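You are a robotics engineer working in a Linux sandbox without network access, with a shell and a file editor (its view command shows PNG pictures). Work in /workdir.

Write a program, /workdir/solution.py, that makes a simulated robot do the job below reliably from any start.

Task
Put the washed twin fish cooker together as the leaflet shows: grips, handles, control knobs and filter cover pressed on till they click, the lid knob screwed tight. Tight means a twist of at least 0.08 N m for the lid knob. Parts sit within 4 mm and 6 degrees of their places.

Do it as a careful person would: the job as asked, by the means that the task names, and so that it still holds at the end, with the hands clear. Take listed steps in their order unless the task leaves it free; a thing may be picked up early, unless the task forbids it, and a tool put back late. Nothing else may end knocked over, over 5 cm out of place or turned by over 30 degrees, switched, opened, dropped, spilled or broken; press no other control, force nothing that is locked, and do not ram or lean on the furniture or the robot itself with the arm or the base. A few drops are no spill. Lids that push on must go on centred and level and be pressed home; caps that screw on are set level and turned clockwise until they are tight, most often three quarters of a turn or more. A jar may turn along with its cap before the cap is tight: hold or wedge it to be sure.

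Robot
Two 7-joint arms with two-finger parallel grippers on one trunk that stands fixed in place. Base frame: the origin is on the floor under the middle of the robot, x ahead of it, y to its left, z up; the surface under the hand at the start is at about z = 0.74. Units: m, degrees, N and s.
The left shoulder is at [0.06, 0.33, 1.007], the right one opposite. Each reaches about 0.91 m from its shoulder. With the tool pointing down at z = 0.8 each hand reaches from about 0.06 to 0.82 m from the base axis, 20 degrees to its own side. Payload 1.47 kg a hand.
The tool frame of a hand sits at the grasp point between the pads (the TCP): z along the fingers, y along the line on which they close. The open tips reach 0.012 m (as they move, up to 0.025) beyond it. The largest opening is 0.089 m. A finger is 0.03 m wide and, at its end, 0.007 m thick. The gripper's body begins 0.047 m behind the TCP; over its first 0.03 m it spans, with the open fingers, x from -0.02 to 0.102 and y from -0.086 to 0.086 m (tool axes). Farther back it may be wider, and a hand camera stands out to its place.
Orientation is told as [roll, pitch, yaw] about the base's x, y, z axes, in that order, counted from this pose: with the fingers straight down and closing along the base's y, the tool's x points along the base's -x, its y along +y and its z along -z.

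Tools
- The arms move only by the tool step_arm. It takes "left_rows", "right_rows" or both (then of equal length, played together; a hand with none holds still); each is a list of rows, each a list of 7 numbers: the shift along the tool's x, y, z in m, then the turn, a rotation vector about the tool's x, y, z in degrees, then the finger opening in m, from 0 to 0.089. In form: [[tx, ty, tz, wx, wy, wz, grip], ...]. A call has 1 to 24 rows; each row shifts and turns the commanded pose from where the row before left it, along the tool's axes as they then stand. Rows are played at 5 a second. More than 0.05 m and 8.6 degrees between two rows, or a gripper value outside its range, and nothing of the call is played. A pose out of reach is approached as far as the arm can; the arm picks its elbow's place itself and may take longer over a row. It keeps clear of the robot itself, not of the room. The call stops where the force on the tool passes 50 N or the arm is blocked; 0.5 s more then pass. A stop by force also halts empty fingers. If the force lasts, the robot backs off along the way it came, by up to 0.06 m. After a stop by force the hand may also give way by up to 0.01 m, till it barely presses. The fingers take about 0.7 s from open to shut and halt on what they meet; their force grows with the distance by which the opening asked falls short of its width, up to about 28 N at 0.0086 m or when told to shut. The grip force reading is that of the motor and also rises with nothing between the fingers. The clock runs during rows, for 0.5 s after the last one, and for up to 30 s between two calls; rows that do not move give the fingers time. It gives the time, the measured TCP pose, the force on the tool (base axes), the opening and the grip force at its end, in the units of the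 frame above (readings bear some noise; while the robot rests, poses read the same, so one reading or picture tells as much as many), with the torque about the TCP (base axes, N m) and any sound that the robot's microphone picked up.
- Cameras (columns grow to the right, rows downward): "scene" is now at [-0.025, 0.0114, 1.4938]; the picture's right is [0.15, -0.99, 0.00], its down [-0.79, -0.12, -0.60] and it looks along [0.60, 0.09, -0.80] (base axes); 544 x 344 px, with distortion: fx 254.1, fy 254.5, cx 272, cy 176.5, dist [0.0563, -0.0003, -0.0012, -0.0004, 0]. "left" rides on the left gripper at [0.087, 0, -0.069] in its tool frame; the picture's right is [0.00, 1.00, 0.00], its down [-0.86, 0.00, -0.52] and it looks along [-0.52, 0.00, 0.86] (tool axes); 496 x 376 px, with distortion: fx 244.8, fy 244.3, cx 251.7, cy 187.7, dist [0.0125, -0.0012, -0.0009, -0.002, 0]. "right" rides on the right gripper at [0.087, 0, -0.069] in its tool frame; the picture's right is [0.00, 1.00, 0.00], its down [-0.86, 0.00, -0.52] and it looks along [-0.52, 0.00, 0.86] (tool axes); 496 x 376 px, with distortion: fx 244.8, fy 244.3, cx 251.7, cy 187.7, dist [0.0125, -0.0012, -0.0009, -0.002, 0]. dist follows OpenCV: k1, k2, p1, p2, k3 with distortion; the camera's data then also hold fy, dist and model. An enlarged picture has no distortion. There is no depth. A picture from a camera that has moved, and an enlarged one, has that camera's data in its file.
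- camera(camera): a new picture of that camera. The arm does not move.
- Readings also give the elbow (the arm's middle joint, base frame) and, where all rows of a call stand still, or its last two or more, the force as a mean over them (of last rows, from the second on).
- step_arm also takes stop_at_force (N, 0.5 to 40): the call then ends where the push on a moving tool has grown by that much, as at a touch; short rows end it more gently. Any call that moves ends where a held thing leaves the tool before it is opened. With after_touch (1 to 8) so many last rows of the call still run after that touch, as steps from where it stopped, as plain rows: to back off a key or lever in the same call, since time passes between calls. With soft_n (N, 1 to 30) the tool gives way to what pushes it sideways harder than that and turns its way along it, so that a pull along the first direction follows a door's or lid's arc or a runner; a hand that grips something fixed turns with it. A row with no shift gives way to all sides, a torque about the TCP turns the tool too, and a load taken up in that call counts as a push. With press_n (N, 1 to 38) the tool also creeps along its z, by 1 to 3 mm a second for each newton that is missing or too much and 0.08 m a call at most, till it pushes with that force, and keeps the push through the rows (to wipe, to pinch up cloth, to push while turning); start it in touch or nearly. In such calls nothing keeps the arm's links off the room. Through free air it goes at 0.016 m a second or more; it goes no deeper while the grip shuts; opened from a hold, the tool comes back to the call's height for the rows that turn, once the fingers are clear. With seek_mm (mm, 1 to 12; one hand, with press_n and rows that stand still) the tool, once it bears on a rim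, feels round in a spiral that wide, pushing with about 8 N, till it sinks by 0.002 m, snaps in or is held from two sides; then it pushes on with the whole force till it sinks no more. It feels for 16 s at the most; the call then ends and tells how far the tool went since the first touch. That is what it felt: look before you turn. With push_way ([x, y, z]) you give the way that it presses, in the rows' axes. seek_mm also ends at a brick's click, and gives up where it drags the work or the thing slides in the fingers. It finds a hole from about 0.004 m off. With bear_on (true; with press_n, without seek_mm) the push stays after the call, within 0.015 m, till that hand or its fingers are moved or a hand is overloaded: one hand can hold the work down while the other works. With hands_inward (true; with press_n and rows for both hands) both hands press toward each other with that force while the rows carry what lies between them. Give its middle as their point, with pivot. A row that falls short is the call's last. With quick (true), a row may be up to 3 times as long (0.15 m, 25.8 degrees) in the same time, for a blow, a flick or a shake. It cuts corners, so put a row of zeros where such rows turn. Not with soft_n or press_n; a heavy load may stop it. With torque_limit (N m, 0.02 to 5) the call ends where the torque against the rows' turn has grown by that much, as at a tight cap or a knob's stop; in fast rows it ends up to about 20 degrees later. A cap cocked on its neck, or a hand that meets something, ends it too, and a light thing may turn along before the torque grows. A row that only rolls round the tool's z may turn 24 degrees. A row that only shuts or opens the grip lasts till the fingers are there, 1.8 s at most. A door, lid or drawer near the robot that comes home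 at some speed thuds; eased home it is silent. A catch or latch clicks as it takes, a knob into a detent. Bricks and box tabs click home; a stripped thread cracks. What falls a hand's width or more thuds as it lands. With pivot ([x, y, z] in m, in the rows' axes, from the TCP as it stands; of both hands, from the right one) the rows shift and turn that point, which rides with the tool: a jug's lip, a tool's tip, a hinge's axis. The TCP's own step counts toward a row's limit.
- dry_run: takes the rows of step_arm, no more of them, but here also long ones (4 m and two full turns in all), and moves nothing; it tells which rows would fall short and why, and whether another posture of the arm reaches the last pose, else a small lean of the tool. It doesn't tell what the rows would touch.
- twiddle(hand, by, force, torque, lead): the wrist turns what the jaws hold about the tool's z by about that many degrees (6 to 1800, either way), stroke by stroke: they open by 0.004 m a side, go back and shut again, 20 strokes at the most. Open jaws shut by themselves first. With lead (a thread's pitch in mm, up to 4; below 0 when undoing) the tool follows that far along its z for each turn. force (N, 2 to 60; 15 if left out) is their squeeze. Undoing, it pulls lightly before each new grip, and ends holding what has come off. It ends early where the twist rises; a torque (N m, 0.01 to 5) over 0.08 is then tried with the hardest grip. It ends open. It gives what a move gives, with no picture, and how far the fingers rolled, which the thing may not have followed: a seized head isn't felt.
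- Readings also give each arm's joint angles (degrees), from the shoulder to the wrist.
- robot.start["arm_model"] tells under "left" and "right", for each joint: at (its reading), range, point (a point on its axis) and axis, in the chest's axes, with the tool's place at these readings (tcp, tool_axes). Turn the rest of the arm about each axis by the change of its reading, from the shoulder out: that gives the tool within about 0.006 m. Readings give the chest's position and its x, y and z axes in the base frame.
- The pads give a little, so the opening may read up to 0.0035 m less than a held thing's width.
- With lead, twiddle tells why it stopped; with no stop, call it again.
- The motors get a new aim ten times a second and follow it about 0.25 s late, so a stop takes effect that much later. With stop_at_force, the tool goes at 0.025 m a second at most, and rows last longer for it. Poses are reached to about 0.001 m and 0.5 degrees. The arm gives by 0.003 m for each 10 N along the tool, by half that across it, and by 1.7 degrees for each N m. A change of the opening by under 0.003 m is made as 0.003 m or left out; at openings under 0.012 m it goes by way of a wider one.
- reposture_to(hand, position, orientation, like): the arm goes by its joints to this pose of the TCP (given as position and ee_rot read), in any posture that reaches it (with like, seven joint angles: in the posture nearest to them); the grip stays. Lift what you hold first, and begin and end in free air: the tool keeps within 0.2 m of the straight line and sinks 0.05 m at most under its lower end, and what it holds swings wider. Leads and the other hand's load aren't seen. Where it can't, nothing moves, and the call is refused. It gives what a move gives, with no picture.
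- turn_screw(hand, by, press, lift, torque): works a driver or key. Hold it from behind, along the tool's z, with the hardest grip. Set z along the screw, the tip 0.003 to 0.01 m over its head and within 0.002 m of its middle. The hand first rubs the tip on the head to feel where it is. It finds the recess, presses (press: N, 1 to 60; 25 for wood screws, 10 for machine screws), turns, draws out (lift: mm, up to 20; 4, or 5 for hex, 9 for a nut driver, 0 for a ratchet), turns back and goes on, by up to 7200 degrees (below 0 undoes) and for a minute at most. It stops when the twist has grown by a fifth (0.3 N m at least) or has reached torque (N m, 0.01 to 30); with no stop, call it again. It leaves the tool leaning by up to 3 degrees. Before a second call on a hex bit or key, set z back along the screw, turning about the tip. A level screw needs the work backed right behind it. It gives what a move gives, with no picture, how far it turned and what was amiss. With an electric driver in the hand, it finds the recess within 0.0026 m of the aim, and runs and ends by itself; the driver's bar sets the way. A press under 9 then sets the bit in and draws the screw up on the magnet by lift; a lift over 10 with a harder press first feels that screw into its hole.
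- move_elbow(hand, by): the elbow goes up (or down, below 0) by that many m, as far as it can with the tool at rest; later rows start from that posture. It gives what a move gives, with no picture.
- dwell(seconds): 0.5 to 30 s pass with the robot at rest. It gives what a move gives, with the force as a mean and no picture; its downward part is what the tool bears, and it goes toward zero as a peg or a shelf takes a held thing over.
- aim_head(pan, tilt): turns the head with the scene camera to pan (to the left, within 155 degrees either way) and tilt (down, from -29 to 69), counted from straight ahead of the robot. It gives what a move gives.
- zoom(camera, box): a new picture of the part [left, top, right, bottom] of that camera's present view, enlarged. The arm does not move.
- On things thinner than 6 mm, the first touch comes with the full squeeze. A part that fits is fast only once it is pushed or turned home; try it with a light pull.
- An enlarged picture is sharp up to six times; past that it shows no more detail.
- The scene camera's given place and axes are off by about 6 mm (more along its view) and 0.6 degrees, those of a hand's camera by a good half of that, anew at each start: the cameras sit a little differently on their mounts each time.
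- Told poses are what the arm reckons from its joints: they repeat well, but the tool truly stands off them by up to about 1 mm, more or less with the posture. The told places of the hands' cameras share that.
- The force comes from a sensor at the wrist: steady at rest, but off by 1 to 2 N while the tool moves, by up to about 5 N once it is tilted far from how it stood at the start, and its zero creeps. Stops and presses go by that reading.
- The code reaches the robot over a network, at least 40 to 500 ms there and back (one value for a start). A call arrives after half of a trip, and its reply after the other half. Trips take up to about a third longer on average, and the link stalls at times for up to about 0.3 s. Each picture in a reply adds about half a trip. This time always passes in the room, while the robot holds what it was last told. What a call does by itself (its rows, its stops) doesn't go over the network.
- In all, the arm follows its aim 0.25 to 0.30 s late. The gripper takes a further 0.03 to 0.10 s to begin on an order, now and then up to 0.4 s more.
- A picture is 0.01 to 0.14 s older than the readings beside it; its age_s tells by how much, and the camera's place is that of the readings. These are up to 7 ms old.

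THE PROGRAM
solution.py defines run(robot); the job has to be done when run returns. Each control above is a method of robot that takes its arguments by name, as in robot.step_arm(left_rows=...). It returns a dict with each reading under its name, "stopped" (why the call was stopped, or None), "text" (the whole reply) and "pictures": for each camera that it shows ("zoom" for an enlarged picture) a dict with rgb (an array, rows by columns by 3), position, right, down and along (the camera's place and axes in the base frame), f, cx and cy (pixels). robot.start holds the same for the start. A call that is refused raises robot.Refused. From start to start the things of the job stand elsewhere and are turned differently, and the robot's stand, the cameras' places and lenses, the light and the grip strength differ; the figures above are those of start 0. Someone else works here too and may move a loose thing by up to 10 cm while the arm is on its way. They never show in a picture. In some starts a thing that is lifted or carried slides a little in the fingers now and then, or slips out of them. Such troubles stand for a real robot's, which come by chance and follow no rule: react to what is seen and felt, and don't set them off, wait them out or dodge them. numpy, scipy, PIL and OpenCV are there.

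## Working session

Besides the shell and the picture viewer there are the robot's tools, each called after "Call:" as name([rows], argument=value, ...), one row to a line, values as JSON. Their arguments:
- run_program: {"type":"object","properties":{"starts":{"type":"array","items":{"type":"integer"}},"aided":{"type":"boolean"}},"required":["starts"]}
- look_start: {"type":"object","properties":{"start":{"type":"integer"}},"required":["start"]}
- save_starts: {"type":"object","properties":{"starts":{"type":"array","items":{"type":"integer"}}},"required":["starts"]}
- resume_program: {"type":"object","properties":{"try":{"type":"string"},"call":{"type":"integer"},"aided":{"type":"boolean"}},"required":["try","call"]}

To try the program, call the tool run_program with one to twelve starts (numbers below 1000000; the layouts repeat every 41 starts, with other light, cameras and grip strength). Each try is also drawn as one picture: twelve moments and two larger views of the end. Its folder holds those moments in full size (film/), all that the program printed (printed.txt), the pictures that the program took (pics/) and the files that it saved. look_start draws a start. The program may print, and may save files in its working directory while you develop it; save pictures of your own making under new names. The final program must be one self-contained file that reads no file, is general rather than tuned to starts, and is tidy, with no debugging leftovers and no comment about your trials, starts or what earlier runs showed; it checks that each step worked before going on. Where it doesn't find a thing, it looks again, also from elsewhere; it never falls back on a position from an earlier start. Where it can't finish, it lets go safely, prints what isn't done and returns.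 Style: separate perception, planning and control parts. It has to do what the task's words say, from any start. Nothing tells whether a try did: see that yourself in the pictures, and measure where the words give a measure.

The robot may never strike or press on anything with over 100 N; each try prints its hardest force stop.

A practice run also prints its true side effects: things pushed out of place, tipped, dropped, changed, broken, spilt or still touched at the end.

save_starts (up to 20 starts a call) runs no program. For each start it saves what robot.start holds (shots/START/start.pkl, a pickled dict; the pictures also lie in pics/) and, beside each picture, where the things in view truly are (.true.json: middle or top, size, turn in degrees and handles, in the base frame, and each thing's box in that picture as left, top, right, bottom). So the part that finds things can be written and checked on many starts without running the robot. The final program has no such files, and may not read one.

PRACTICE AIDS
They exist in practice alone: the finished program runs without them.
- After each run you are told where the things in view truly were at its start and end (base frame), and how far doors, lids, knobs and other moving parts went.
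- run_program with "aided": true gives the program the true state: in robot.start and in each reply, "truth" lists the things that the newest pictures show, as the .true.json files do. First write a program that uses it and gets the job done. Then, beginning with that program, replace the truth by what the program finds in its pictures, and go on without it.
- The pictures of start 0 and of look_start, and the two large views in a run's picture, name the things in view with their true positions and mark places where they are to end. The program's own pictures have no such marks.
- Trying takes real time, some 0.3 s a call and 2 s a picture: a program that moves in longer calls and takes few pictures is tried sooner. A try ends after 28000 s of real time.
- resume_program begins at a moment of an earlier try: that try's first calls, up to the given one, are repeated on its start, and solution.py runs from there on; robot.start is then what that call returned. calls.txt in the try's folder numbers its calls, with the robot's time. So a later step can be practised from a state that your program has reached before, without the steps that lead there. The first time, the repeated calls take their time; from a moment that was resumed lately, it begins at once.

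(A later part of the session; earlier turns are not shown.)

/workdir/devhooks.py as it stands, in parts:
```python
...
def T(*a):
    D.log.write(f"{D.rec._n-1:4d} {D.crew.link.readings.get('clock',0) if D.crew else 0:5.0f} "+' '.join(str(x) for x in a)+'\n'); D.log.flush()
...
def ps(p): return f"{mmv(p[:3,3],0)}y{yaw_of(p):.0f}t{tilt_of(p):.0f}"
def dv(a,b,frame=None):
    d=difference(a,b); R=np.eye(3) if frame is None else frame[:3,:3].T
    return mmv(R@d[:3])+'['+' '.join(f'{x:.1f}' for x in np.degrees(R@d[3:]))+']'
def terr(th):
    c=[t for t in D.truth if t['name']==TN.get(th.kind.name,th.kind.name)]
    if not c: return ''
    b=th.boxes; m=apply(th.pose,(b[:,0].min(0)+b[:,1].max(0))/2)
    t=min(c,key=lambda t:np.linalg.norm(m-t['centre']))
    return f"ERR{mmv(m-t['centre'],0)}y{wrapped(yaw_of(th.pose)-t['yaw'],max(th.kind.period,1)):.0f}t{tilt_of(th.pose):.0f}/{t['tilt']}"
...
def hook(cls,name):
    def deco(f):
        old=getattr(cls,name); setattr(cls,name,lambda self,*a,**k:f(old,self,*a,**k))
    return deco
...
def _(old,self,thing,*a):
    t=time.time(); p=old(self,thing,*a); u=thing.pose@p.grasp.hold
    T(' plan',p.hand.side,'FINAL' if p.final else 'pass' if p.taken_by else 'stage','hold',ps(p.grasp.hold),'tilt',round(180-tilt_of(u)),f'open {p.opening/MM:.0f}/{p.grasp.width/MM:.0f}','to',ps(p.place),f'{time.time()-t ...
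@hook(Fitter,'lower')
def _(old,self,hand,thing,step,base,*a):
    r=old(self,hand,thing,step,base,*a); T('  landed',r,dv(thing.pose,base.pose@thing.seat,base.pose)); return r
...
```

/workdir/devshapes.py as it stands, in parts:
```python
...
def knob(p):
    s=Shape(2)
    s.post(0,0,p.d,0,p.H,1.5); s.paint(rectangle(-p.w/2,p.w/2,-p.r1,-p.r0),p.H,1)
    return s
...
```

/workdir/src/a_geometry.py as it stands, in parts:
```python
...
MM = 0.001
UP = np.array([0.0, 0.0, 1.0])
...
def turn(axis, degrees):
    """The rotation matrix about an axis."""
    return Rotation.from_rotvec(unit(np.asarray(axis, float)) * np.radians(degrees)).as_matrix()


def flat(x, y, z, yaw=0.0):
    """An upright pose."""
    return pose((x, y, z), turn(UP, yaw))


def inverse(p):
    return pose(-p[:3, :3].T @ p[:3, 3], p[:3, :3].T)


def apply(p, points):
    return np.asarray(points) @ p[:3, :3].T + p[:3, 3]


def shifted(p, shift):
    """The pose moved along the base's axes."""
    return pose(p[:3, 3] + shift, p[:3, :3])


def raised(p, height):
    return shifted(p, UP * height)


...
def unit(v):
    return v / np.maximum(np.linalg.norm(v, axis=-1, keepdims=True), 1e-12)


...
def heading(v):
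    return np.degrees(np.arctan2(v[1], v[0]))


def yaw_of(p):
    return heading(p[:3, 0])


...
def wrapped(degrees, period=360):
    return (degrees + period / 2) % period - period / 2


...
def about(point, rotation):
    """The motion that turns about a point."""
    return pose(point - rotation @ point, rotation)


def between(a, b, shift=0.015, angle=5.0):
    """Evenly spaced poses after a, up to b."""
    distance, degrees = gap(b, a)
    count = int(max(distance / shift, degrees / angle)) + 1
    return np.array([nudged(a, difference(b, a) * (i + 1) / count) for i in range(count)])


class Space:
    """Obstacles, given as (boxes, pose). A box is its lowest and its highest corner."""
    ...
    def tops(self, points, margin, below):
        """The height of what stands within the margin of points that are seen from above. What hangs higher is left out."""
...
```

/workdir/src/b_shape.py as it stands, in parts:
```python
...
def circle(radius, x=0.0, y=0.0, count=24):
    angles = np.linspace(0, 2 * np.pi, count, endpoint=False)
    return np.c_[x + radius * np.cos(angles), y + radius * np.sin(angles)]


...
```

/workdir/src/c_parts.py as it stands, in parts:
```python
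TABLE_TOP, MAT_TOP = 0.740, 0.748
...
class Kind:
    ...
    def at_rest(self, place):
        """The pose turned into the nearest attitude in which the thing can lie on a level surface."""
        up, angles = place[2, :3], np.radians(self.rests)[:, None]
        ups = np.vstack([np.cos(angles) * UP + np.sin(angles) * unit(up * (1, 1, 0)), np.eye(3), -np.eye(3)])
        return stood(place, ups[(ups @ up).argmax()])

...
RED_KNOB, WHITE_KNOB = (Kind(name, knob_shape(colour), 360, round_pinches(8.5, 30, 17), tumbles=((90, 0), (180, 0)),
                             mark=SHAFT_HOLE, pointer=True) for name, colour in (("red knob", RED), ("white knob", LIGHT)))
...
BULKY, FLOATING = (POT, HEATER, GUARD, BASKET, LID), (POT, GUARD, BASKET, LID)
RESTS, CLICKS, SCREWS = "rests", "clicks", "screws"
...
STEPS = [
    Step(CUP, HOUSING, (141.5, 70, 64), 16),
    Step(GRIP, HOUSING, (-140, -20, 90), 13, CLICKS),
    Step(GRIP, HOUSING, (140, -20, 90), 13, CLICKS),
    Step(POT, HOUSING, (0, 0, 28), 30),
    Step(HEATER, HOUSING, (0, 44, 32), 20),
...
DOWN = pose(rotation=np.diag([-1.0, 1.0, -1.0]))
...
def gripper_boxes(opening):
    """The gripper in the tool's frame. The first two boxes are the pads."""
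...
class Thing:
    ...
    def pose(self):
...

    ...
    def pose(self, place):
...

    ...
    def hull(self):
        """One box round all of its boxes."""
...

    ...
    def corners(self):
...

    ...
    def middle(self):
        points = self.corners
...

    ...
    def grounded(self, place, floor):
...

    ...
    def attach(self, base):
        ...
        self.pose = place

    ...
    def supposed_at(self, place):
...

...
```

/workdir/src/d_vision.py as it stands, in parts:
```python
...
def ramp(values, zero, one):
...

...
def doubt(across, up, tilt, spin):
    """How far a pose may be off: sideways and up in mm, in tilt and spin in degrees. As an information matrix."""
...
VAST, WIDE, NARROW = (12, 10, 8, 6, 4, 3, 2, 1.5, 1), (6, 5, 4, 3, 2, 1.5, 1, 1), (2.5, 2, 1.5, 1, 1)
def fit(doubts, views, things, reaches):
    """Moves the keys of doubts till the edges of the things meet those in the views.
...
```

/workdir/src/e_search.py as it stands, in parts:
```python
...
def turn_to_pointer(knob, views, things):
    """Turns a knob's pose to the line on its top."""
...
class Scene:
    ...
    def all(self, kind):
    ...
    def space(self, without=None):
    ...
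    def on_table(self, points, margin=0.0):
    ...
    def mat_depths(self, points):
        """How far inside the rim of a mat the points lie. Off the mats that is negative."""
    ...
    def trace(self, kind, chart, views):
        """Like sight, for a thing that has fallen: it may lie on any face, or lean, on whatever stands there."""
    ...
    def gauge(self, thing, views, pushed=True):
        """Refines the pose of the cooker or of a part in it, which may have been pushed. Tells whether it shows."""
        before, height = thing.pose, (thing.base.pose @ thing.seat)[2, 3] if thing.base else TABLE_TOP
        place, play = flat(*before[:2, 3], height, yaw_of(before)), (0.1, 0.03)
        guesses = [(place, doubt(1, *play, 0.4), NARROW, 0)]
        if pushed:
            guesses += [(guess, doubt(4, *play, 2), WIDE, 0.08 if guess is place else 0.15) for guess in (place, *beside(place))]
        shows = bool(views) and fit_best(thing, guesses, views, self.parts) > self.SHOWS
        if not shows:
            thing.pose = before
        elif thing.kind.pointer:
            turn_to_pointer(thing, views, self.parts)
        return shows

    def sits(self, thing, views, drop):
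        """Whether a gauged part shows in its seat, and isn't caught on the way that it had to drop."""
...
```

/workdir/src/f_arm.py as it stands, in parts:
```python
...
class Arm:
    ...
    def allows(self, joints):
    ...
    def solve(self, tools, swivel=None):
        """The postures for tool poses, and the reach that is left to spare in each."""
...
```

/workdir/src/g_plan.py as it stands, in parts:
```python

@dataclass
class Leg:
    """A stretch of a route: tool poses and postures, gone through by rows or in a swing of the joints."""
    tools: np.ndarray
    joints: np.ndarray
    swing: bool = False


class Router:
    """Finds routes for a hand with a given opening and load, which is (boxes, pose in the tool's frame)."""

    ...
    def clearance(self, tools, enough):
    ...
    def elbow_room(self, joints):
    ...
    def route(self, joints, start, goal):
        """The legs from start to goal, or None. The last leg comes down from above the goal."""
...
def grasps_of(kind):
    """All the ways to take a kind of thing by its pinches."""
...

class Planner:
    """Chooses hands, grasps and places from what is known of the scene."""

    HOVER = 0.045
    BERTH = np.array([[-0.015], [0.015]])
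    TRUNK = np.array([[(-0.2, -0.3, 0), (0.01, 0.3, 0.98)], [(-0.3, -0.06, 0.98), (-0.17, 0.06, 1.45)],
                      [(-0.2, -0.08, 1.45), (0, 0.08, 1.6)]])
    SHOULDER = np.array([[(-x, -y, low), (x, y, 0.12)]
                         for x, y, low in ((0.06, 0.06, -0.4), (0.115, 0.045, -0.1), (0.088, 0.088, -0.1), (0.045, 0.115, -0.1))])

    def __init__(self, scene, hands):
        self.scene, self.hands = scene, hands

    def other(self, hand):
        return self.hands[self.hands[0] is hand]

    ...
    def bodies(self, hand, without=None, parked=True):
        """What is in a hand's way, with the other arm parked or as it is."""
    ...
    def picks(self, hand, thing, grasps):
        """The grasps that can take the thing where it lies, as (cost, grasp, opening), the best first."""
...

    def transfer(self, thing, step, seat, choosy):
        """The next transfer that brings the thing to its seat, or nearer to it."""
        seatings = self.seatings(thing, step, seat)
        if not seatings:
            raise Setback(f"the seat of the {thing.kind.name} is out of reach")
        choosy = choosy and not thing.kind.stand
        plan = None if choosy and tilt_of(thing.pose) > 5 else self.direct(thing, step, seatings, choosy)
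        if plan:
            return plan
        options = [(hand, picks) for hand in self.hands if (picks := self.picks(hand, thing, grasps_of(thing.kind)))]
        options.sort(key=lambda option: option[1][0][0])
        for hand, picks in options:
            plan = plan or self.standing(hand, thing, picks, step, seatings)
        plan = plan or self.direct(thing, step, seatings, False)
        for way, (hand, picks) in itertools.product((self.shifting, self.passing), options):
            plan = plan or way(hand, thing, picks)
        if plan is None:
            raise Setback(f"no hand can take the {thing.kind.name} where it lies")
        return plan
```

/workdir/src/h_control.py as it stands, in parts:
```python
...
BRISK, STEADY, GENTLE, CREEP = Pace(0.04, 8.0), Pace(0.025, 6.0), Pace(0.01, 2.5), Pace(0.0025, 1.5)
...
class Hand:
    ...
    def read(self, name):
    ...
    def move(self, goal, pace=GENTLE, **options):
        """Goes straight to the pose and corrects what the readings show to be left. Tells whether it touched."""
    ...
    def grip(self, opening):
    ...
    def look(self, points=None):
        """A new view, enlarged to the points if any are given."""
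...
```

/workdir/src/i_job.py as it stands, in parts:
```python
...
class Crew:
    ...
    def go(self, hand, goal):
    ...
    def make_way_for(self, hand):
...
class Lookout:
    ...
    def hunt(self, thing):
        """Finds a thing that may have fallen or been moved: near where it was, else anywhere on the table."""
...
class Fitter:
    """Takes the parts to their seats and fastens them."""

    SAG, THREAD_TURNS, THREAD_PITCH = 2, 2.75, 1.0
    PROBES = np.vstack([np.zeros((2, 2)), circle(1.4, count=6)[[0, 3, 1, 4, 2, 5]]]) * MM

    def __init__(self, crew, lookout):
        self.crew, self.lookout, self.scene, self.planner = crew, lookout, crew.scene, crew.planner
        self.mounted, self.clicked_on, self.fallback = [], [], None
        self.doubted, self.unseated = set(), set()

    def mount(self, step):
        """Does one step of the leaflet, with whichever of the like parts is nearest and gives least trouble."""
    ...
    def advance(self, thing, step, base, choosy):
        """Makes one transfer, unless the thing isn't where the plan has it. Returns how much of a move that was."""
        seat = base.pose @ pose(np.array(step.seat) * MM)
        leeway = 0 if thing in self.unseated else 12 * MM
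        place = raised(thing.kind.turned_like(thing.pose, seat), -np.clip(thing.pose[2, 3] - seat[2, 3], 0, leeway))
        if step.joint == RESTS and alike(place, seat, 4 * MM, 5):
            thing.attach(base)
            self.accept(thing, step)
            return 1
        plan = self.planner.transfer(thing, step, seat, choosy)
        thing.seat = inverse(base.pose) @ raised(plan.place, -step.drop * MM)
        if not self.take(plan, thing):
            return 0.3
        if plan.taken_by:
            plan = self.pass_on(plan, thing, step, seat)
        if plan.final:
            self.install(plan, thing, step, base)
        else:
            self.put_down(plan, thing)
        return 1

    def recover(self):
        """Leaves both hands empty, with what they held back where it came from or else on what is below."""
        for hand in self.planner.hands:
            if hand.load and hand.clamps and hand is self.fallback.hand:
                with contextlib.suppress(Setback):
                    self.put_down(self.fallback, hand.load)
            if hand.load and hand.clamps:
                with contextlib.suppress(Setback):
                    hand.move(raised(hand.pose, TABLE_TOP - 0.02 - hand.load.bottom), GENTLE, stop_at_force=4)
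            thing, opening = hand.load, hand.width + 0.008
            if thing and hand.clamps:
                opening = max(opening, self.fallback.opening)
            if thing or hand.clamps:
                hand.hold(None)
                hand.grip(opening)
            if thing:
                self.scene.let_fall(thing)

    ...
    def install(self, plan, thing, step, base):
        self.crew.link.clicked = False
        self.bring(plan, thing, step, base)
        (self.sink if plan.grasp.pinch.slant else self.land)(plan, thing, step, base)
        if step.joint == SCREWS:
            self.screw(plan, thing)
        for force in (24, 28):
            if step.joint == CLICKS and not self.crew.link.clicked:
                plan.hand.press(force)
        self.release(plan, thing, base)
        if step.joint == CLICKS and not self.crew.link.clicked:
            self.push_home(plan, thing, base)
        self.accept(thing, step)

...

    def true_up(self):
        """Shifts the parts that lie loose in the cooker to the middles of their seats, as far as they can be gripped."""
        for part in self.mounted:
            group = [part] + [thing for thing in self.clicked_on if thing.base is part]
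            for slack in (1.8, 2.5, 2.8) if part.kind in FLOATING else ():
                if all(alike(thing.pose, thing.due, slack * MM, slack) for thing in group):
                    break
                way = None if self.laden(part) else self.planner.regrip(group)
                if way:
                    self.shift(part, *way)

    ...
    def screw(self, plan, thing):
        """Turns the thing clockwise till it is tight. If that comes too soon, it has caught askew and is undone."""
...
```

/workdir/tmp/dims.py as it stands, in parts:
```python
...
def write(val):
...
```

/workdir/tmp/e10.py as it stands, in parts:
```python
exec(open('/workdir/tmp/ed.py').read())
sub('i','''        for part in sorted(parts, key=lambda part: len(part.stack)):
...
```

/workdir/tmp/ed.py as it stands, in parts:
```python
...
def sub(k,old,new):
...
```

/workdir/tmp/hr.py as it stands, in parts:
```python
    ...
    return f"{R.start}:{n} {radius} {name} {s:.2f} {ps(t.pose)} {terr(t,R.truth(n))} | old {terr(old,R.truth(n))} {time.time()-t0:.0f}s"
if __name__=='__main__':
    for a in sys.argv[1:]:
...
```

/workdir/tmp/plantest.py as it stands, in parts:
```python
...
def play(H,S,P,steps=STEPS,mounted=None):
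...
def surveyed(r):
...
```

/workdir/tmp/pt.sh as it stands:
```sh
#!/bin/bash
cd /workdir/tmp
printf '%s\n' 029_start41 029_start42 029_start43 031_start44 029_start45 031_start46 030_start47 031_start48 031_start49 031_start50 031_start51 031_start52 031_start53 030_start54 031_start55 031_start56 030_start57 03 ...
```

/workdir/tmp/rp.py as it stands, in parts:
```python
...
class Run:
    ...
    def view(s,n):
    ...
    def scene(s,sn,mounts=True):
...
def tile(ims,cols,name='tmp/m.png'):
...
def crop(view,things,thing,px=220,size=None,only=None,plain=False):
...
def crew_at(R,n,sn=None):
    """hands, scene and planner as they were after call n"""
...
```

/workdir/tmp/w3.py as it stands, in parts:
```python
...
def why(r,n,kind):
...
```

```bash
cd /workdir/runs; for d in 037_* 038_*; do awk '/STEP 5/{f=1} /STEP 7/{f=0} f&&/landed True/{printf "%s %s %s; ", $5,$6,$7}' $d/trace.txt; done; echo; cat /tmp/bash_jobs.1000/97984a938d54/stdout
```

```text
(1.0 -0.1 1.3)[-0.2; (0.3 -0.6 1.5)[0.1; (-0.6 -0.3 1.1)[-0.4; (-0.2 -0.1 1.6)[-0.1; (0.4 0.9 -0.4)[0.0; (0.5 0.0 1.7)[0.2; (-0.2 -0.7 1.8)[-0.2; (-0.6 -0.7 1.7)[-0.4; (1.7 0.3 1.4)[0.0; (-0.7 0.5 1.6)[0.1; (0.1 0.1 1.3)[-0.3; (-0.5 -0.8 1.5)[0.0; (1.6 -0.6 2.0)[-0.1; (1.5 0.5 2.1)[0.2; (0.7 -0.5 1.5)[-0.3; (-0.1 0.1 1.4)[0.3; (0.3 0.4 1.8)[-0.1; (0.8 -0.8 1.6)[0.3; (-0.5 0.6 1.3)[-0.1; (0.7 -0.8 1.7)[0.2; (-0.0 -0.6 1.8)[-0.2; (-0.7 0.3 1.4)[0.2; (0.7 -0.4 2.0)[0.1; (0.5 0.7 1.7)[0.0; (0.7 1.0 1.2)[0.0; (0.6 0.5 1.8)[0.1; (0.4 0.1 1.5)[0.1; (0.1 0.1 1.8)[-0.1; (0.1 -0.4 1.7)[-0.1; (-0.2 0.2 1.5)[-0.2; (-0.6 -0.5 1.8)[0.0; (1.3 0.7 1.8)[0.2; (-0.4 0.7 1.5)[0.2; (-0.3 1.5 1.4)[-0.1; (-0.1 0.4 1.5)[-0.0; (-0.5 -0.1 1.8)[-0.0; (0.7 0.2 1.4)[0.0; (0.5 0.3 1.8)[0.2; (0.0 -0.8 1.6)[-0.1; (-0.0 -0.7 1.5)[0.1; (0.4 0.3 0.0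)[0.2; (-0.4 0.2 1.9)[0.3; (-0.1 1.0 0.5)[0.0; (-0.0 -0.5 -1.2)[-0.1; (0.4 0.3 1.2)[-0.2; (-0.1 -0.0 1.4)[-0.0; 
```

```bash
cd /workdir; sed -n '/^def doubt/,/^def fit_best/p' src/d_vision.py; sed -n '/^def fit_best/,$p' src/d_vision.py | head -80; cat tmp/k3.py
```

```text
def doubt(across, up, tilt, spin):
    """How far a pose may be off: sideways and up in mm, in tilt and spin in degrees. As an information matrix."""
    return np.diag(np.r_[np.array([across, across, up]) * MM, np.radians([tilt, tilt, spin])] ** -2.0)


def doubt_at_pads(place, tool, width, shifts, turns):
    """The doubt of a pose, given in mm and degrees along the tool's axes for the point between the pads."""
    pads = apply(tool, (0, 0, tip_reach(width) - 0.008)) - place[:3, 3]
    to_tool = block_diag(tool[:3, :3].T, tool[:3, :3].T)
    to_tool[:3, 3:] = tool[:3, :3].T @ np.cross(np.eye(3), pads).T
    return to_tool.T @ np.diag(np.r_[np.array(shifts) * MM, np.radians(turns)] ** -2.0) @ to_tool


VAST, WIDE, NARROW = (12, 10, 8, 6, 4, 3, 2, 1.5, 1), (6, 5, 4, 3, 2, 1.5, 1, 1), (2.5, 2, 1.5, 1, 1)


def fit(doubts, views, things, reaches):
    """Moves the keys of doubts till the edges of the things meet those in the views.

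    A key is a camera, or a thing that moves with what is fixed to it. Returns the share of each thing's edges that was found.
    """
    columns = {item: np.arange(6 * i, 6 * i + 6) for i, item in enumerate([*doubts, *views])}
    prior = block_diag(*doubts.values(), *[doubt(0.5, 0.5, 0.07, 0.07)] * len(views))
    starts, state = {item: item.pose for item in doubts}, np.zeros(len(prior))
    movers = [item for item in doubts if isinstance(item, Thing)]
    for number, reach in enumerate(reaches):
        if number % 3 == 0:
            sights = [(bearer, Edges(rider, view, things)) for rider in dict.fromkeys([*movers, *things])
                      if (bearer := rider.borne_by(movers, True)) for view in views]
            sights = [(thing, edges) for thing, edges in sights if len(edges.local) > 3]
        matrix, vector, found = prior.copy(), -prior @ state, {thing: [np.zeros(4)] for thing in movers}
        for thing, edges in sights:
            view = edges.view
            points, gradients, offsets, trust = edges.measure(reach * MM)
            by_view = -np.c_[gradients, np.cross(points - view.eye, gradients)]
            blocks = {thing: np.c_[gradients, np.cross(points - thing.pose[:3, 3], gradients)], view: by_view}
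            if view.camera in doubts:
                blocks[view.camera] = (by_view.reshape(-1, 3) @ view.carrier[:3, :3]).reshape(-1, 6)
            jacobian, index = np.hstack(list(blocks.values())), np.concatenate([columns[item] for item in blocks])
            matrix[np.ix_(index, index)] += jacobian.T @ (jacobian * trust[:, None])
            vector[index] += jacobian.T @ (offsets * trust)
            found[thing].append(trust)
        state += np.linalg.solve(matrix, vector)
        for item in doubts:
            item.pose = nudged(starts[item], state[columns[item]])
        for view in views:
            view.place(state[columns[view]])
    for view in views:
        view.place()
    return {thing: np.concatenate(trusts).mean() for thing, trusts in found.items()}


def fit_best(thing, guesses, views, things, credit=lambda place: 1):
def fit_best(thing, guesses, views, things, credit=lambda place: 1):
    """Fits a thing from each guess (pose, doubt, reaches, handicap) and keeps the best. Returns its share found."""
    results = []
    for thing.pose, its_doubt, reaches, handicap in guesses:
        share = fit({thing: its_doubt}, views, things, reaches)[thing]
        results.append((share * (1 - handicap) * credit(thing.pose), share, thing.pose))
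    _, share, thing.pose = max(results, key=lambda result: result[0])
    return share


def beside(place, distance=4 * MM, count=4):
    """Poses a little to each side, from which a fit can get past a like edge next to the right one."""
    return [place @ pose((*shift, 0)) for shift in circle(distance, count=count)]


def leaning(place, angle=20):
    """The pose leant to each of its sides."""
    return [place @ pose(rotation=turn((*axis, 0), angle)) for axis in circle(1, count=4)]


def calibrate_on_fingers(camera, views):
    """Finds where a hand's camera sits from the open fingers in its views."""
    fingers, views = Thing(FINGERS, np.eye(4)), [view.in_carrier() for view in views]
    doubts = {fingers: doubt(0.01, 0.01, 0.01, 0.01), camera: doubt(4, 4, 0.3, 0.3)}
    told, results = camera.pose, []
    for shift in (0, -5, 5):
        camera.pose = shifted(told, (shift * MM, 0, 0))
        for view in views:
            view.place()
        results.append((fit(doubts, views, [], VAST)[fingers], camera.pose))
    camera.pose = max(results, key=lambda result: result[0])[1]


def colour_match(thing, views, things):
    """How well the thing's spots show their colours, from 0 to 1."""
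    shape, matches = thing.kind.shape, [np.full(1, 0.5)]
    if not len(shape.spots):
        return 1.0
    points = apply(thing.pose, shape.spots)
    for view in views:
        classes = colour_classes(view.sample(view.rgb, view.project(points)[0][None])[0], view.white)
        shown = view.shows(points, [other for other in things if other is not thing])
        matches.append(classes[shown, shape.colours[shown]])
    return np.concatenate(matches).mean()


def showing_through(thing, views, things):
    """The share of the edges that still show although the thing should hide them."""
    others, trusts = [other for other in things if other is not thing], [np.zeros(8 * len(views))]
    for other, view in itertools.product(others, views):
        if Space([(other.hull, other.pose)]).distance(thing.middle) < 0.06:
            edges = Edges(other, view, others)
            behind = ~view.shows(apply(other.pose, edges.local), [thing])
            if behind.any():
                trusts.append(edges.measure(MM)[3][behind])
    return np.concatenate(trusts).mean() if views else 0.0
from rp import *
C=pickle.load(open('/tmp/loads.pkl','rb')); kinds=sys.argv[1].split(','); part=int(sys.argv[2]); R=None; out=[]
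class H: pass
for c in [c for c in C if any(k in c['kind'] for k in kinds) and int(c['run'][-2:])%2==part]:
    if not R or not R.dir.endswith(c['dir']): R=Run(c['dir'])
    S=R.scene(c['sn']); V=[R.view(v[0]) for v in c['vs']]
    i=min([i for i,t in enumerate(S.parts) if t.kind.name==c['kind']],key=lambda i:np.linalg.norm(S.parts[i].middle-c['T'][:3,3])); t=S.parts[i]
    old=terr(t,c['truth'],True)
    if old is None or np.abs(old[:3]).max()>40: continue
    B=R.scene(c['before'],False).parts[i].pose; h=H(); h.pose=c['T']; h.width=c['w']; h.load=t
    if t.kind is POT:
        g=min(grasps_of(POT),key=lambda g:gap(B@g.hold,c['Tg2'])[0]+0.01*gap(B@g.hold,c['Tg2'])[1]); B=B@about_flange(g,2); h.grasp=g
    h.gripped=inverse(c['Tg2'])@B; t.attach(None); t.pose=h.pose@h.gripped; raw=terr(t,c['truth'],True); s=S.gauge_load(h,V); new=terr(t,c['truth'],True)
    out.append((c['run'],c['n'],c['kind'],raw,old,new,s))
pickle.dump(out,open(f'/tmp/k3_{part}.pkl','wb'))
```

```bash
cd /workdir/tmp; cat > k4.py <<'EOF'
from rp import *
import re
for d in sorted(glob.glob('/workdir/runs/03[178]_*')):
    R=Run(d.split('/')[-1]); step=None; out=[]; L=open(d+'/trace.txt').read().split('\n')
    for j,l in enumerate(L):
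        m=re.search(r'STEP (\d+)',l)
        if m: step=int(m[1])
        if step in(5,6) and 'landed True' in l:
            n=int(l.split()[0]); dz=float(re.search(r'\(([^)]*)\)',l)[1].split()[2]); kind=(RED_KNOB,WHITE_KNOB)[step-5]
            g=[x for x in L[j:] if 'gauge '+kind.name in x]
            if not g: continue
            final=float(re.search(r'due \([^)]*\)\[\S+ \S+ (\S+)\]',g[0])[1])
            tag,k,vs,sn=[x for x in R.looks if x[1]<n and x[0]=='load '+kind.name][-1]
            S=R.scene(sn); t=S.all(kind)[0]; V=[R.view(v[0]) for v in vs]; y0=yaw_of(t.pose)
            t.attach(None); t.pose=flat(*t.pose[:2,3],t.pose[2,3]+(1.6-dz)*MM,y0)
            s=fit({t:doubt(1,0.3,0.1,0.1)},V[-1:],S.parts,NARROW)[t]; turn_to_pointer(t,V[-1:],S.parts)
            out.append(f'{kind.name[0]} final {final:5.1f} new err {wrapped(yaw_of(t.pose)-y0)-final:5.1f} ({s:.2f})')
    print(d[-12:],' | '.join(out),flush=True)
EOF
OMP_NUM_THREADS=1 python k4.py; cat /tmp/bash_jobs.1000/97984a938d54/stdout
```

```text
/031_start44 r final  -2.9 new err   2.6 (0.74) | w final  -1.8 new err   1.1 (0.75)
/031_start46 r final   0.2 new err   0.1 (0.74) | w final  -0.9 new err  -0.2 (0.71)
/031_start48 r final  -0.6 new err   1.5 (0.73) | w final   0.1 new err   0.3 (0.74)
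/031_start49 r final   0.0 new err   0.0 (0.76) | w final  -1.9 new err   0.3 (0.71)
/031_start50 r final   1.1 new err  -0.8 (0.79) | w final   2.0 new err  -0.8 (0.72)
/031_start51 r final  -0.1 new err  -0.5 (0.73) | w final  -0.9 new err   0.4 (0.70)
/031_start52 r final  -0.3 new err  -0.2 (0.75) | w final   1.7 new err  -1.4 (0.78)
/031_start53 r final   0.1 new err   1.0 (0.75) | w final   0.8 new err  -0.8 (0.75)
/031_start55 r final   0.7 new err  -1.1 (0.78) | w final   0.8 new err  -0.0 (0.73)
/031_start56 r final   0.6 new err  -1.0 (0.77) | w final  -1.0 new err   0.1 (0.72)
/031_start59 r final  -2.5 new err   2.1 (0.78) | w final  -2.5 new err   0.5 (0.71)
/031_start60 r final   0.6 new err  -0.2 (0.77) | w final  -0.4 new err   1.0 (0.74)
037_start123 r final   1.0 new err  -2.1 (0.78) | w final   1.2 new err  -2.1 (0.75)
037_start124 r final  -1.0 new err  -0.1 (0.78) | w final  -1.3 new err   0.8 (0.74)
037_start125 r final   4.3 new err  -0.4 (0.66) | w final  -3.0 new err   1.3 (0.71)
037_start126 
037_start127 r final  -1.2 new err   0.6 (0.75) | w final  -0.7 new err   0.5 (0.72)
037_start128 r final  -1.9 new err   2.1 (0.75) | w final  -1.1 new err   1.6 (0.75)
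037_start129 r final  -1.1 new err   1.3 (0.80) | w final  -0.4 new err  -0.9 (0.74)
037_start130 r final  -1.0 new err   1.5 (0.75) | w final  -1.2 new err   1.0 (0.79)
037_start131 r final   0.8 new err  -0.6 (0.79) | w final  -1.8 new err   0.2 (0.69)
037_start132 r final   1.5 new err  -0.8 (0.76) | w final   0.1 new err   0.4 (0.75)
037_start133 r final  -1.0 new err   0.0 (0.73) | w final  -0.1 new err   0.1 (0.74)
037_start134 r final   2.4 new err  -1.8 (0.75) | w final   0.4 new err  -0.7 (0.72)
038_start135 r final  -0.3 new err   0.4 (0.73) | w final  -0.0 new err   0.3 (0.71)
038_start136 r final  -1.2 new err  -0.9 (0.72) | w final   1.3 new err  -1.1 (0.75)
038_start137 r final  -1.0 new err  -0.3 (0.77) | w final   2.0 new err  -1.1 (0.74)
038_start138 r final   1.0 new err  -0.6 (0.79) | w final  -0.4 new err   0.0 (0.72)
038_start139 r final   0.1 new err  -0.5 (0.78) | w final   1.1 new err  -0.2 (0.70)
038_start140 r final   0.0 new err  -1.3 (0.75) | w final  -0.1 new err  -0.3 (0.73)
038_start141 r final  -1.3 new err   1.5 (0.75) | w final  -1.4 new err   1.2 (0.72)
038_start142 r final  -0.7 new err   0.9 (0.74) | w final  -1.2 new err   0.4 (0.73)
038_start164 r final   1.8 new err  -1.4 (0.78) | w final   0.8 new err  -1.5 (0.72)
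038_start165 r final   3.4 new err  -0.8 (0.74) | w final  -0.1 new err  -0.0 (0.75)
038_start166 r final   1.5 new err  -0.3 (0.71) | w final  -6.9 new err   0.7 (0.58)
038_start167 r final   2.2 new err  -0.2 (0.74) | w final  -2.1 new err   0.2 (0.74)
```

```bash
cd /workdir && cat > tmp/e1.py <<'EOF'
exec(open('/workdir/tmp/ed.py').read())
sub('i','''        if step.joint == SCREWS:
            self.screw(plan, thing)
        for force''','''        if thing.kind.pointer:
            self.point(plan.hand, thing, base.pose @ thing.seat)
        if step.joint == SCREWS:
            self.screw(plan, thing)
        for force''')
sub('i','''    def true_up(self):
''','''    def point(self, hand, knob, seat):
        """Turns a knob that has landed on its shaft till it points as its seat does."""
        for _ in range(3):
            knob.pose = flat(*knob.pose[:2, 3], seat[2, 3] + self.KNOB_PERCH, yaw_of(knob.pose))
            views = [hand.look(knob.corners)]
            fit({knob: doubt(1, 0.3, 0.1, 0.1)}, views, self.scene.parts, NARROW)
            turn_to_pointer(knob, views, self.scene.parts)
            error = yaw_of(inverse(knob.pose) @ seat)
            if not 1.5 < abs(error) < 20:
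                break
            hand.move(about(knob.pose[:3, 3], turn(UP, error)) @ hand.pose, CREEP, stop_at_force=6)

    def true_up(self):
''')
sub('i','''    SAG, THREAD_TURNS, THREAD_PITCH = 2, 2.75, 1.0
''','''    SAG, KNOB_PERCH, THREAD_TURNS, THREAD_PITCH = 2, 1.6 * MM, 2.75, 1.0
''')
EOF
python tmp/e1.py; cat >> devhooks.py <<'EOF'
@hook(Fitter,'point')
def _(old,self,hand,knob,seat):
    b=hand.pose; old(self,hand,knob,seat); T('  point',dv(hand.pose,b),dv(knob.pose,seat),terr(knob))
EOF
cat /tmp/bash_jobs.1000/97984a938d54/stdout /tmp/bash_jobs.1000/97984a938d54/stderr; ps aux | grep plantest | head
```

```text
agent    14554  0.0  0.0   3528  2388 ?        S    04:46   0:00 xargs -P 2 -n 2 python plantest.py
agent    14785  0.0  0.0   4320  2652 ?        S    04:57   0:00 grep plantest
```

```bash
sleep 240; cat /tmp/bash_jobs.1000/97984a938d54/stdout /tmp/bash_jobs.1000/97984a938d54/stderr; ps aux | grep plantest | head
```

```text
agent    14554  0.0  0.0   3528  2388 ?        S    04:46   0:00 xargs -P 2 -n 2 python plantest.py
agent    14805  0.0  0.0   4320  2676 ?        S    05:01   0:00 grep plantest
```

```bash
kill -- -$(cat /tmp/bash_jobs.1000/97984a938d54/pid); cd /workdir/tmp; cat > p2.py <<'EOF'
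from plantest import *
import signal
R,H,S,P=surveyed(sys.argv[1]); mounted=[]
for k,step in enumerate(STEPS[:int(sys.argv[2])]):
    t=time.time(); print(k,step.part.name,play(H,S,P,[step],mounted) if mounted else None,flush=True) if False else None
out=[]
class L(list):
    def __bool__(s): return True
mounted=L()
for k,step in enumerate(STEPS[:int(sys.argv[2])]):
    print(k,step.part.name,ps(S.all(step.part)[0].pose),play(H,S,P,[step],mounted),flush=True)
EOF
export OMP_NUM_THREADS=1 OPENBLAS_NUM_THREADS=1; (timeout 200 python p2.py 029_start45 6 > /tmp/a.txt 2>&1 & timeout 200 python p2.py 031_start49 6 > /tmp/b.txt 2>&1; wait); cat /tmp/a.txt /tmp/b.txt
```

```text
0 drip cup (281 631 748)y101t0 ['FAIL no hand can ta(16s)']
1 side grip (314 588 748)y97t0 ['ls+l+NOSKIM(19s)']
2 side grip (314 588 748)y97t0 ['FAIL no hand can ta(42s)']
3 pot (522 864 748)y162t0 ['l+NOSKIM']
4 heater (508 589 748)y-82t0 ['l+NOSKIM']
5 red knob (237 903 748)y-47t0 ['l+NOSKIM']
0 drip cup (289 616 748)y117t0 ['FAIL no hand can ta(17s)']
1 side grip (322 336 740)y45t0 ['rs+l+NOSKIM']
2 side grip (525 338 830)y-93t0 ['l59+NOSKIM(46s)']
3 pot (520 765 748)y42t0 ['FAIL the seat of th']
4 heater (483 501 747)y-90t0 ['l']
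5 red knob (251 826 748)y-74t0 ['l']
```

```bash
cd /workdir && sed -i 's/(x, y, 0.12)\]/(x, y, 0.07)]/' src/g_plan.py && cd tmp && sed -i 's/ | sort$//' pt.sh && (bash pt.sh > /tmp/pt.txt 2>&1 &) ; sleep 200; cat /tmp/pt.txt
```

```text
41 l l l l l ls+l l rs+l l l ls+l ls+l l rs+l rs+l rs+l rs+l
43 l ls+NOSKIM+l l l l l l rs+l ls32+l l l ls+l l rs+l rs+l rs+l rs+l
44 l ls+l ls+NOSKIM+l l l ls+NOSKIM+l l rs+l l l l l l rs+l rs+l rp+NOSKIM+NOSKIM+l rs+l
42 l ls41+l l l l ls+NOSKIM+l ls+NOSKIM+l rs+l l rs+l l rs+l l rs+l rs+l rp+NOSKIM+l rs+l
47 l ls+NOSKIM+l(11s) l l l l l rs+l l l l rs+l l rs+l rs+l rp30+NOSKIM+l rs+l
45 l l l l l l l rs+l l l l l ls+l(30s) rs+l rs+l rs+l+DETOUR rs+l+DETOUR
48 ls+l ls+l l l l l ls+l rs+NOSKIM+l+DETOUR l l l l l rs+l rs+l rs+ls+DETOUR+NOSKIM+l(9s) rs+l
46 l l l+NOSKIM l l l l rs+l l ls+l l l l rs+l rs+l rs+l rs+l
49 l rs+l l+NOSKIM l l l l rs+l l rs+l l l l rs+l rs+l rs+l+DETOUR rs+l
```

```bash
cd /workdir/tmp && cat > w4.py <<'EOF'
from w3 import *
ims=[]
for a in sys.argv[1:]:
    r,n,k=a.split(':'); n=int(n); H,S,P,t=why(r,n,k); R=Run(r)
    tag,m,vs,sn=[l for l in R.looks if l[1]<=n and l[0].startswith('hunt')][-1]; R.scene(sn)
    V=[R.view(v[0]) for v in vs]; V=[v for v in V if v.whole][:2]
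    ims+=[crop(v,S.parts,t,400,0.12) for v in V]
tile(ims,2)
EOF
OMP_NUM_THREADS=1 python w4.py 038_start140:710:charcoal 038_start166:617:grease 038_start135:864:handle
```

```text
038_start140 (571 -17 745)y-60t8 bottom 0.7404 matdepth 11.0
  left 2048 0 []
   best gaps [(np.float64(1.1), '(24 0 26)y-0t160', 41), (np.float64(0.3), '(20 0 27)y-0t170', 41), (np.float64(0.3), '(20 0 25)y-0t170', 41)]
  right 2048 0 []
   best gaps [(np.float64(-1.3), '(28 0 25)y-0t150', 41), (np.float64(-2.7), '(30 5 22)y-0t139', 42), (np.float64(-3.1), '(27 0 23)y-0t150', 41)]
038_start166 (568 87 743)y-147t10 bottom 0.7378 matdepth 2.0
  left 2048 0 []
   best gaps [(np.float64(-0.5), '(24 0 26)y-0t160', 41), (np.float64(-1.9), '(18 5 27)y-0t167', 42), (np.float64(-2.4), '(23 0 24)y-0t160', 41)]
  right 2048 0 []
   best gaps [(np.float64(-2.8), '(28 0 25)y-0t150', 41), (np.float64(-4.6), '(27 0 23)y-0t150', 41), (np.float64(-4.9), '(31 0 22)y-0t140', 41)]
038_start135 (662 -162 740)y-179t0 bottom 0.7399 matdepth -0.0
  left 4506 0 []
   best gaps [(np.float64(-2.0), '(-6 45 38)y-90t168', 28), (np.float64(-2.0), '(-6 45 38)y90t168', 28), (np.float64(-3.3), '(-6 43 37)y90t167', 28)]
  right 4506 0 []
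   best gaps [(np.float64(-2.0), '(-6 45 38)y-90t168', 28), (np.float64(-2.0), '(-6 45 38)y90t168', 28), (np.float64(-3.3), '(-6 43 37)y90t167', 28)]
```

View /workdir/tmp/m.png

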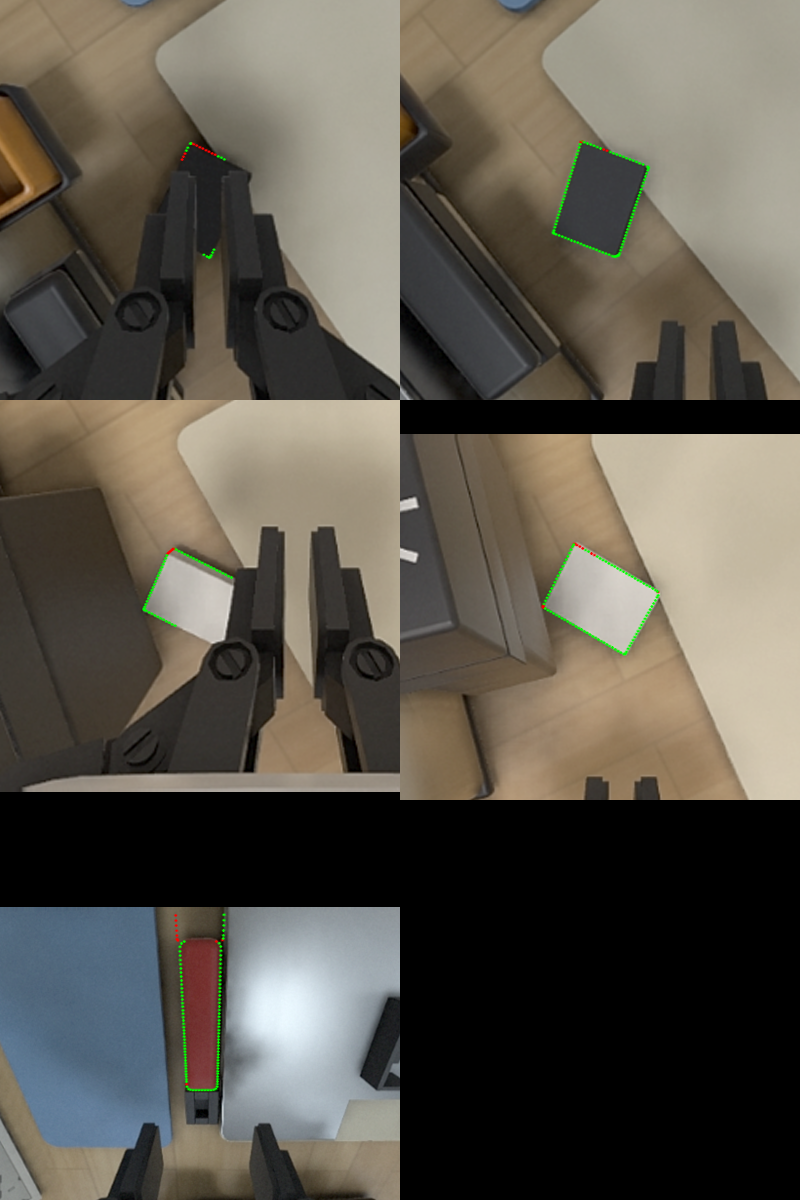

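```bash
cd /workdir/runs; for d in 029_* 030_* 031_* 032_* 033_* 034_* 035_* 036_* 037_* 038_*; do [ -f $d/trace.txt ] && awk -v d=$d '/STEP/{s=$5" "$6} /SETBACK/&&/left the tool|has slipped/&&!/stress/{print s}' $d/trace.txt; done | sed 's/ real//' | sort | uniq -c | sort -rn; ls -d 0{29,3?}_* | wc -l; cat /tmp/pt.txt | tail -12
```

```text
      8 charcoal filter
      8 basket
      7 guard
      6 red knob
      5 heater
      5 filter cover
      4 side grip
      4 grease filter
      3 lid knob
      3 handle
      2 pot
      2 lid
      1 white knob
      1 drip cup
65
42 l ls41+l l l l ls+NOSKIM+l ls+NOSKIM+l rs+l l rs+l l rs+l l rs+l rs+l rp+NOSKIM+l rs+l
47 l ls+NOSKIM+l(11s) l l l l l rs+l l l l rs+l l rs+l rs+l rp30+NOSKIM+l rs+l
45 l l l l l l l rs+l l l l l ls+l(30s) rs+l rs+l rs+l+DETOUR rs+l+DETOUR
48 ls+l ls+l l l l l ls+l rs+NOSKIM+l+DETOUR l l l l l rs+l rs+l rs+ls+DETOUR+NOSKIM+l(9s) rs+l
46 l l l+NOSKIM l l l l rs+l l ls+l l l l rs+l rs+l rs+l rs+l
49 l rs+l l+NOSKIM l l l l rs+l l rs+l l l l rs+l rs+l rs+l+DETOUR rs+l
51 ls+l+NOSKIM ls+NOSKIM+l ls+l l l l ls+NOSKIM+l rs+l l rs+l l rs+l l rs+l rs+l rs+l+DETOUR rs+l(11s)
50 l l l l l ls+NOSKIM+l l rs+l l l l rs+NOSKIM+l l rs+l rs+l rs+l+DETOUR rs+l
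52 l ls+NOSKIM+l l l l l l l l l l l l rs+l rs+l+DETOUR rs+l+DETOUR rs+l
53 l l l l l l l rs+l l rs+l rs+l rs+l l rs+l rs+l rs+l rs+l
55 l l l l l ls+l l rs+l l l l ls+l l rs+l rs+l rs+ls+DETOUR+NOSKIM+l(9s) rs+l
54 ls+l ls+l l l l l l rs+l l rs+l l l l rs+l rs+l rs+l rs+l
```

```bash
cd /workdir/runs; for d in 029_* 030_* 031_* 032_* 033_* 034_* 035_* 036_* 037_* 038_*; do [ -f $d/trace.txt ] && awk -v d=$d '/STEP/{s=$5; n=0} s=="heater"&&/SETBACK/{print d, $1, substr($0,20,110)} s=="heater"&&/HUNT/{print d,$0}' $d/trace.txt; done | cut -c1-170 | head -50
```

```text
029_start49 181 the left hand was stopped in row 6 (left hand): the held thing left the tool; the commanded pose is now the me
030_start58 145 the left hand was stopped in row 6 (left hand): the held thing left the tool; the commanded pose is now the me
030_start60 171 the left hand was stopped in row 7 (left hand): the held thing left the tool; the commanded pose is now the me
031_start46 174 the left hand was stopped in row 6 (left hand): the held thing left the tool; the commanded pose is now the me
031_start46  190   393   HUNT 0.16 heater 0.68 (506 588 746)y-84t1 ERR(-1 -1 -2)y0t1/0 32s
031_start46  204   432   HUNT 0.03 heater 0.63 (507 588 746)y-84t1 ERR(-0 -0 -2)y0t1/0 26s
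037_start134 199 the left hand was stopped in row 7 (left hand): the held thing left the tool; the commanded pose is now the me
037_start134  216   362   HUNT 0.16 heater 0.64 (517 571 746)y-86t1  46s
037_start134  230   403   HUNT 0.03 heater 0.66 (514 570 749)y-86t1  32s
```

```bash
cd /workdir && cat > tmp/e1.py <<'EOF'
exec(open('/workdir/tmp/ed.py').read())
sub('g','''class Planner:
    """Chooses hands''','''@dataclass
class Nudge:
    """A plan to push a thing into the open with the shut fingertips, which go straight from a start to an end."""
    hand: object
    start: np.ndarray
    end: np.ndarray


class Planner:
    """Chooses hands''')
sub('g','''    def transfer(self, thing, step, seat, choosy):
        """The next transfer that brings the thing to its seat, or nearer to it."""
''','''    def slides(self, thing):
        """The places to which the thing can slide on what it lies on, first those that are open all round."""
        others = [other for other in self.scene.parts + self.scene.fixtures if other is not thing]
        around = self.scene.space(thing)
        standing = Space([(other.boxes, other.pose) for other in others if other.corners[:, 2].max() > MAT_TOP + 4 * MM])
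        level, lengths, result = thing.grounded(thing.kind.at_rest(thing.pose), thing.bottom), np.arange(0, 0.145, 0.01), []
        for way in circle(1, count=24):
            places = np.array([shifted(level, (*way * length, 4 * MM)) for length in lengths])
            room = around.clearance(places, thing.boxes, 2 * MM)
            free = np.cumprod(room > np.maximum.accumulate(room) - 1.5 * MM) * (lengths > 0.025)
            for place, length in itertools.compress(zip(places, lengths), free):
                points = apply(place, corners(thing.hull)[0])
                top, depths = around.tops(points, 0, thing.bottom + 0.01).max(), self.scene.mat_depths(points)
                if self.scene.on_table(points, 0.02).all() and around.tops(points.mean(0)[None], 0, top)[0] > thing.bottom - 0.012:
                    column = np.array([[points.min(0), points.max(0) + 0.1 * UP]])
                    cost = (3 * ramp(standing.clearance(np.eye(4), column, 0.1)[0], 0.1, 0) + 5 * length
                            + (depths.min() < 0.005) * ramp(depths.max(), -0.025, 0))
                    result.append((cost, thing.grounded(place, top)))
        return [place for _, place in sorted(result, key=lambda slide: slide[0])]

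    def pushing(self, hand, thing, shift):
        """A way for a hand to push the thing by a level shift, or None."""
        way, boxes, itself = unit(shift), gripper_boxes(0), Space([(thing.boxes, thing.pose)])
        router = Router(hand.arm, Space(self.bodies(hand, thing)), 0)
        leans = [turn((*axis, 0), lean) for lean in (0, 20, 40) for axis in circle(1, count=8 if lean else 1)]
        for lean, rise, spin in itertools.product(leans, (3 * MM, 0.011), (90, 270, 0, 180)):
            tool = pose(rotation=turn(UP, heading(way)) @ lean @ turn(UP, spin)) @ DOWN
            tips = apply(tool, corners(boxes[:2]).reshape(-1, 3))
            lowest = tips[tips[:, 2] < tips[:, 2].min() + MM].mean(0)
            tool = shifted(tool, (*thing.middle[:2], thing.bottom + rise) - lowest)
            line = np.array([shifted(tool, -back * way) for back in np.arange(0, np.ptp(thing.boxes) + 0.03, 2 * MM)])
            gaps = itself.clearance(line, boxes, 6 * MM)
            if gaps.min() > -3 * MM or gaps.max() < 3 * MM:
                continue
            start = line[np.flatnonzero(gaps < 3 * MM)[-1] + 1]
            end = shifted(start, shift + 4 * MM * way)
            path = np.array([raised(start, self.HOVER), start, *between(start, end, 0.01), raised(end, self.HOVER)])
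            joints, slacks = hand.arm.solve(path)
            if (router.clearance(path, 3 * MM).min() > 2 * MM and itself.clearance(between(*path[:2]), boxes, 3 * MM).min() > 2 * MM
                    and hand.arm.allows(joints).all() and slacks.min() > 0.01 and np.abs(joints[:, 6]).max() < 150
                    and router.elbow_room(joints).min() > Router.ELBOW_MARGIN
                    and router.route(hand.arm.solve(hand.home)[0][0], hand.home, path[0])):
                return Nudge(hand, start, end)
        return None

    def nudging(self, thing):
        """A push that takes the thing to where a hand can grip it, or None."""
        barred = set()
        for place in self.slides(thing)[:120]:
            shift = (apply(place, thing.hull[0].mean(0)) - apply(thing.pose, thing.hull[0].mean(0))) * (1, 1, 0)
            way = round(heading(shift) / 15)
            if way not in barred:
                plan = next(filter(None, (self.pushing(hand, thing, shift) for hand in self.hands)), None)
                with thing.supposed_at(place):
                    if plan and any(self.picks(hand, thing, grasps_of(thing.kind)) for hand in self.hands):
                        return plan
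                barred |= set() if plan else {way}
        return None

    def transfer(self, thing, step, seat, choosy):
        """The next transfer that brings the thing to its seat, or nearer to it. If there is none, a nudge."""
''')
sub('g','''            plan = plan or way(hand, thing, picks)
        if plan is None:''','''            plan = plan or way(hand, thing, picks)
        plan = plan or self.nudging(thing)
        if plan is None:''')
sub('i','''        plan = self.planner.transfer(thing, step, seat, choosy)
''','''        plan = self.planner.transfer(thing, step, seat, choosy)
        if isinstance(plan, Nudge):
            self.nudge(plan, thing)
            return 1
''')
sub('i','''    def recover(self):
''','''    def nudge(self, plan, thing):
        """Pushes a thing, no harder than it takes to slide it, and finds it anew."""
        hand = plan.hand
        self.crew.make_way_for(hand)
        hand.grip(0)
        self.crew.go(hand, raised(plan.start, Planner.HOVER))
        if not hand.move(plan.start, GENTLE, stop_at_force=3):
            hand.move(plan.end, GENTLE, stop_at_force=9 if thing.kind in BULKY else 4)
            thing.pose = shifted(thing.pose, (hand.pose - plan.start)[:3, 3] * (0.8, 0.8, 0))
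        hand.move(raised(hand.pose, Planner.HOVER))
        thing.failed.clear()
        self.lookout.hunt(thing)

    def recover(self):
''')
import os; os.chdir('/workdir')
s=open('devhooks.py').read()
s=s.replace("p=old(self,thing,*a); u=thing.pose@p.grasp.hold\n","p=old(self,thing,*a)\n    if isinstance(p,Nudge): T(' plan NUDGE',p.hand.side,ps(p.start),ps(p.end),f'{time.time()-t:.1f}s'); return p\n    u=thing.pose@p.grasp.hold\n")
open('devhooks.py','w').write(s)
EOF
python tmp/e1.py; cd tmp; cat > n1.py <<'EOF'
from rp import *
def show(P,t,plans,name):
    g=np.indices((300,300)).transpose(1,2,0)[::-1,::-1]*0.0015+t.middle[:2]-0.225
    im=cv2.cvtColor((np.clip((P.scene.space().tops(g,0,1.02)-0.73)/0.1,0,1)**.5*255).astype('u1'),cv2.COLOR_GRAY2BGR)
    px=lambda p:tuple(int(v) for v in (299-(p[:2]-t.middle[:2]+0.225)/0.0015)[::-1])
    for p in plans:
        if p:
            a,b=[apply(x,(0,0,0.024)) for x in(p.start,p.end)]; cv2.arrowedLine(im,px(a),px(b),(0,0,255),2); cv2.line(im,px(a),px(apply(p.start,(0,0,-0.08))),(0,255,0),1)
    cv2.putText(im,name,(2,12),0,0.4,(255,255,0)); return im
if __name__=='__main__':
    ims=[]
    for a in sys.argv[1:]:
        r,n,kind=a.split(':'); R=Run(r); H,S,P=crew_at(R,int(n)); c=[t for t in S.parts if t.kind.name.startswith(kind) and t.base is None]; t=c[0] if len(c)==1 else min(c,key=lambda t:t.bottom)
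        t0=time.time(); n=len(P.slides(t)); t1=time.time(); p=P.nudging(t); print(a,ps(t.pose),n,p and (p.hand.side,ps(p.start),ps(p.end)),f'{t1-t0:.1f} {time.time()-t1:.1f}s'); ims.append(show(P,t,[p],a))
    tile(ims,3)
EOF
OMP_NUM_THREADS=1 python n1.py 038_start140:710:charcoal 038_start166:617:grease 038_start135:864:handle; cat /tmp/pt.txt | tail -5
```

```text
55 l l l l l ls+l l rs+l l l l ls+l l rs+l rs+l rs+ls+DETOUR+NOSKIM+l(9s) rs+l
54 ls+l ls+l l l l l l rs+l l rs+l l l l rs+l rs+l rs+l rs+l
56 l ls+NOSKIM+l l l l l l l l l l l l rs+l rs+l rp+NOSKIM+NOSKIM+l rs+l
57 l ls+NOSKIM+l ls+NOSKIM+l l l l ls+NOSKIM+l rs+l l l ls+l ls+l l rs+l rs+l+DETOUR rs+l+DETOUR rs+l
59 l ls+NOSKIM+l l l l l l rs+NOSKIM+l l l l l l rs+l rs+l rs+l+DETOUR rs+lTraceback (most recent call last):
  File "/workdir/tmp/n1.py", line 14, in <module>
    t0=time.time(); n=len(P.slides(t)); t1=time.time(); p=P.nudging(t); print(a,ps(t.pose),n,p and (p.hand.side,ps(p.start),ps(p.end)),f'{t1-t0:.1f} {time.time()-t1:.1f}s'); ims.append(show(P,t,[p],a))
                                                          ~~~~~~~~~^^^
  File "<string>", line 2118, in nudging
  File "<string>", line 2118, in <genexpr>
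  File "<string>", line 2100, in pushing
IndexError: index 44 is out of bounds for axis 0 with size 44
```

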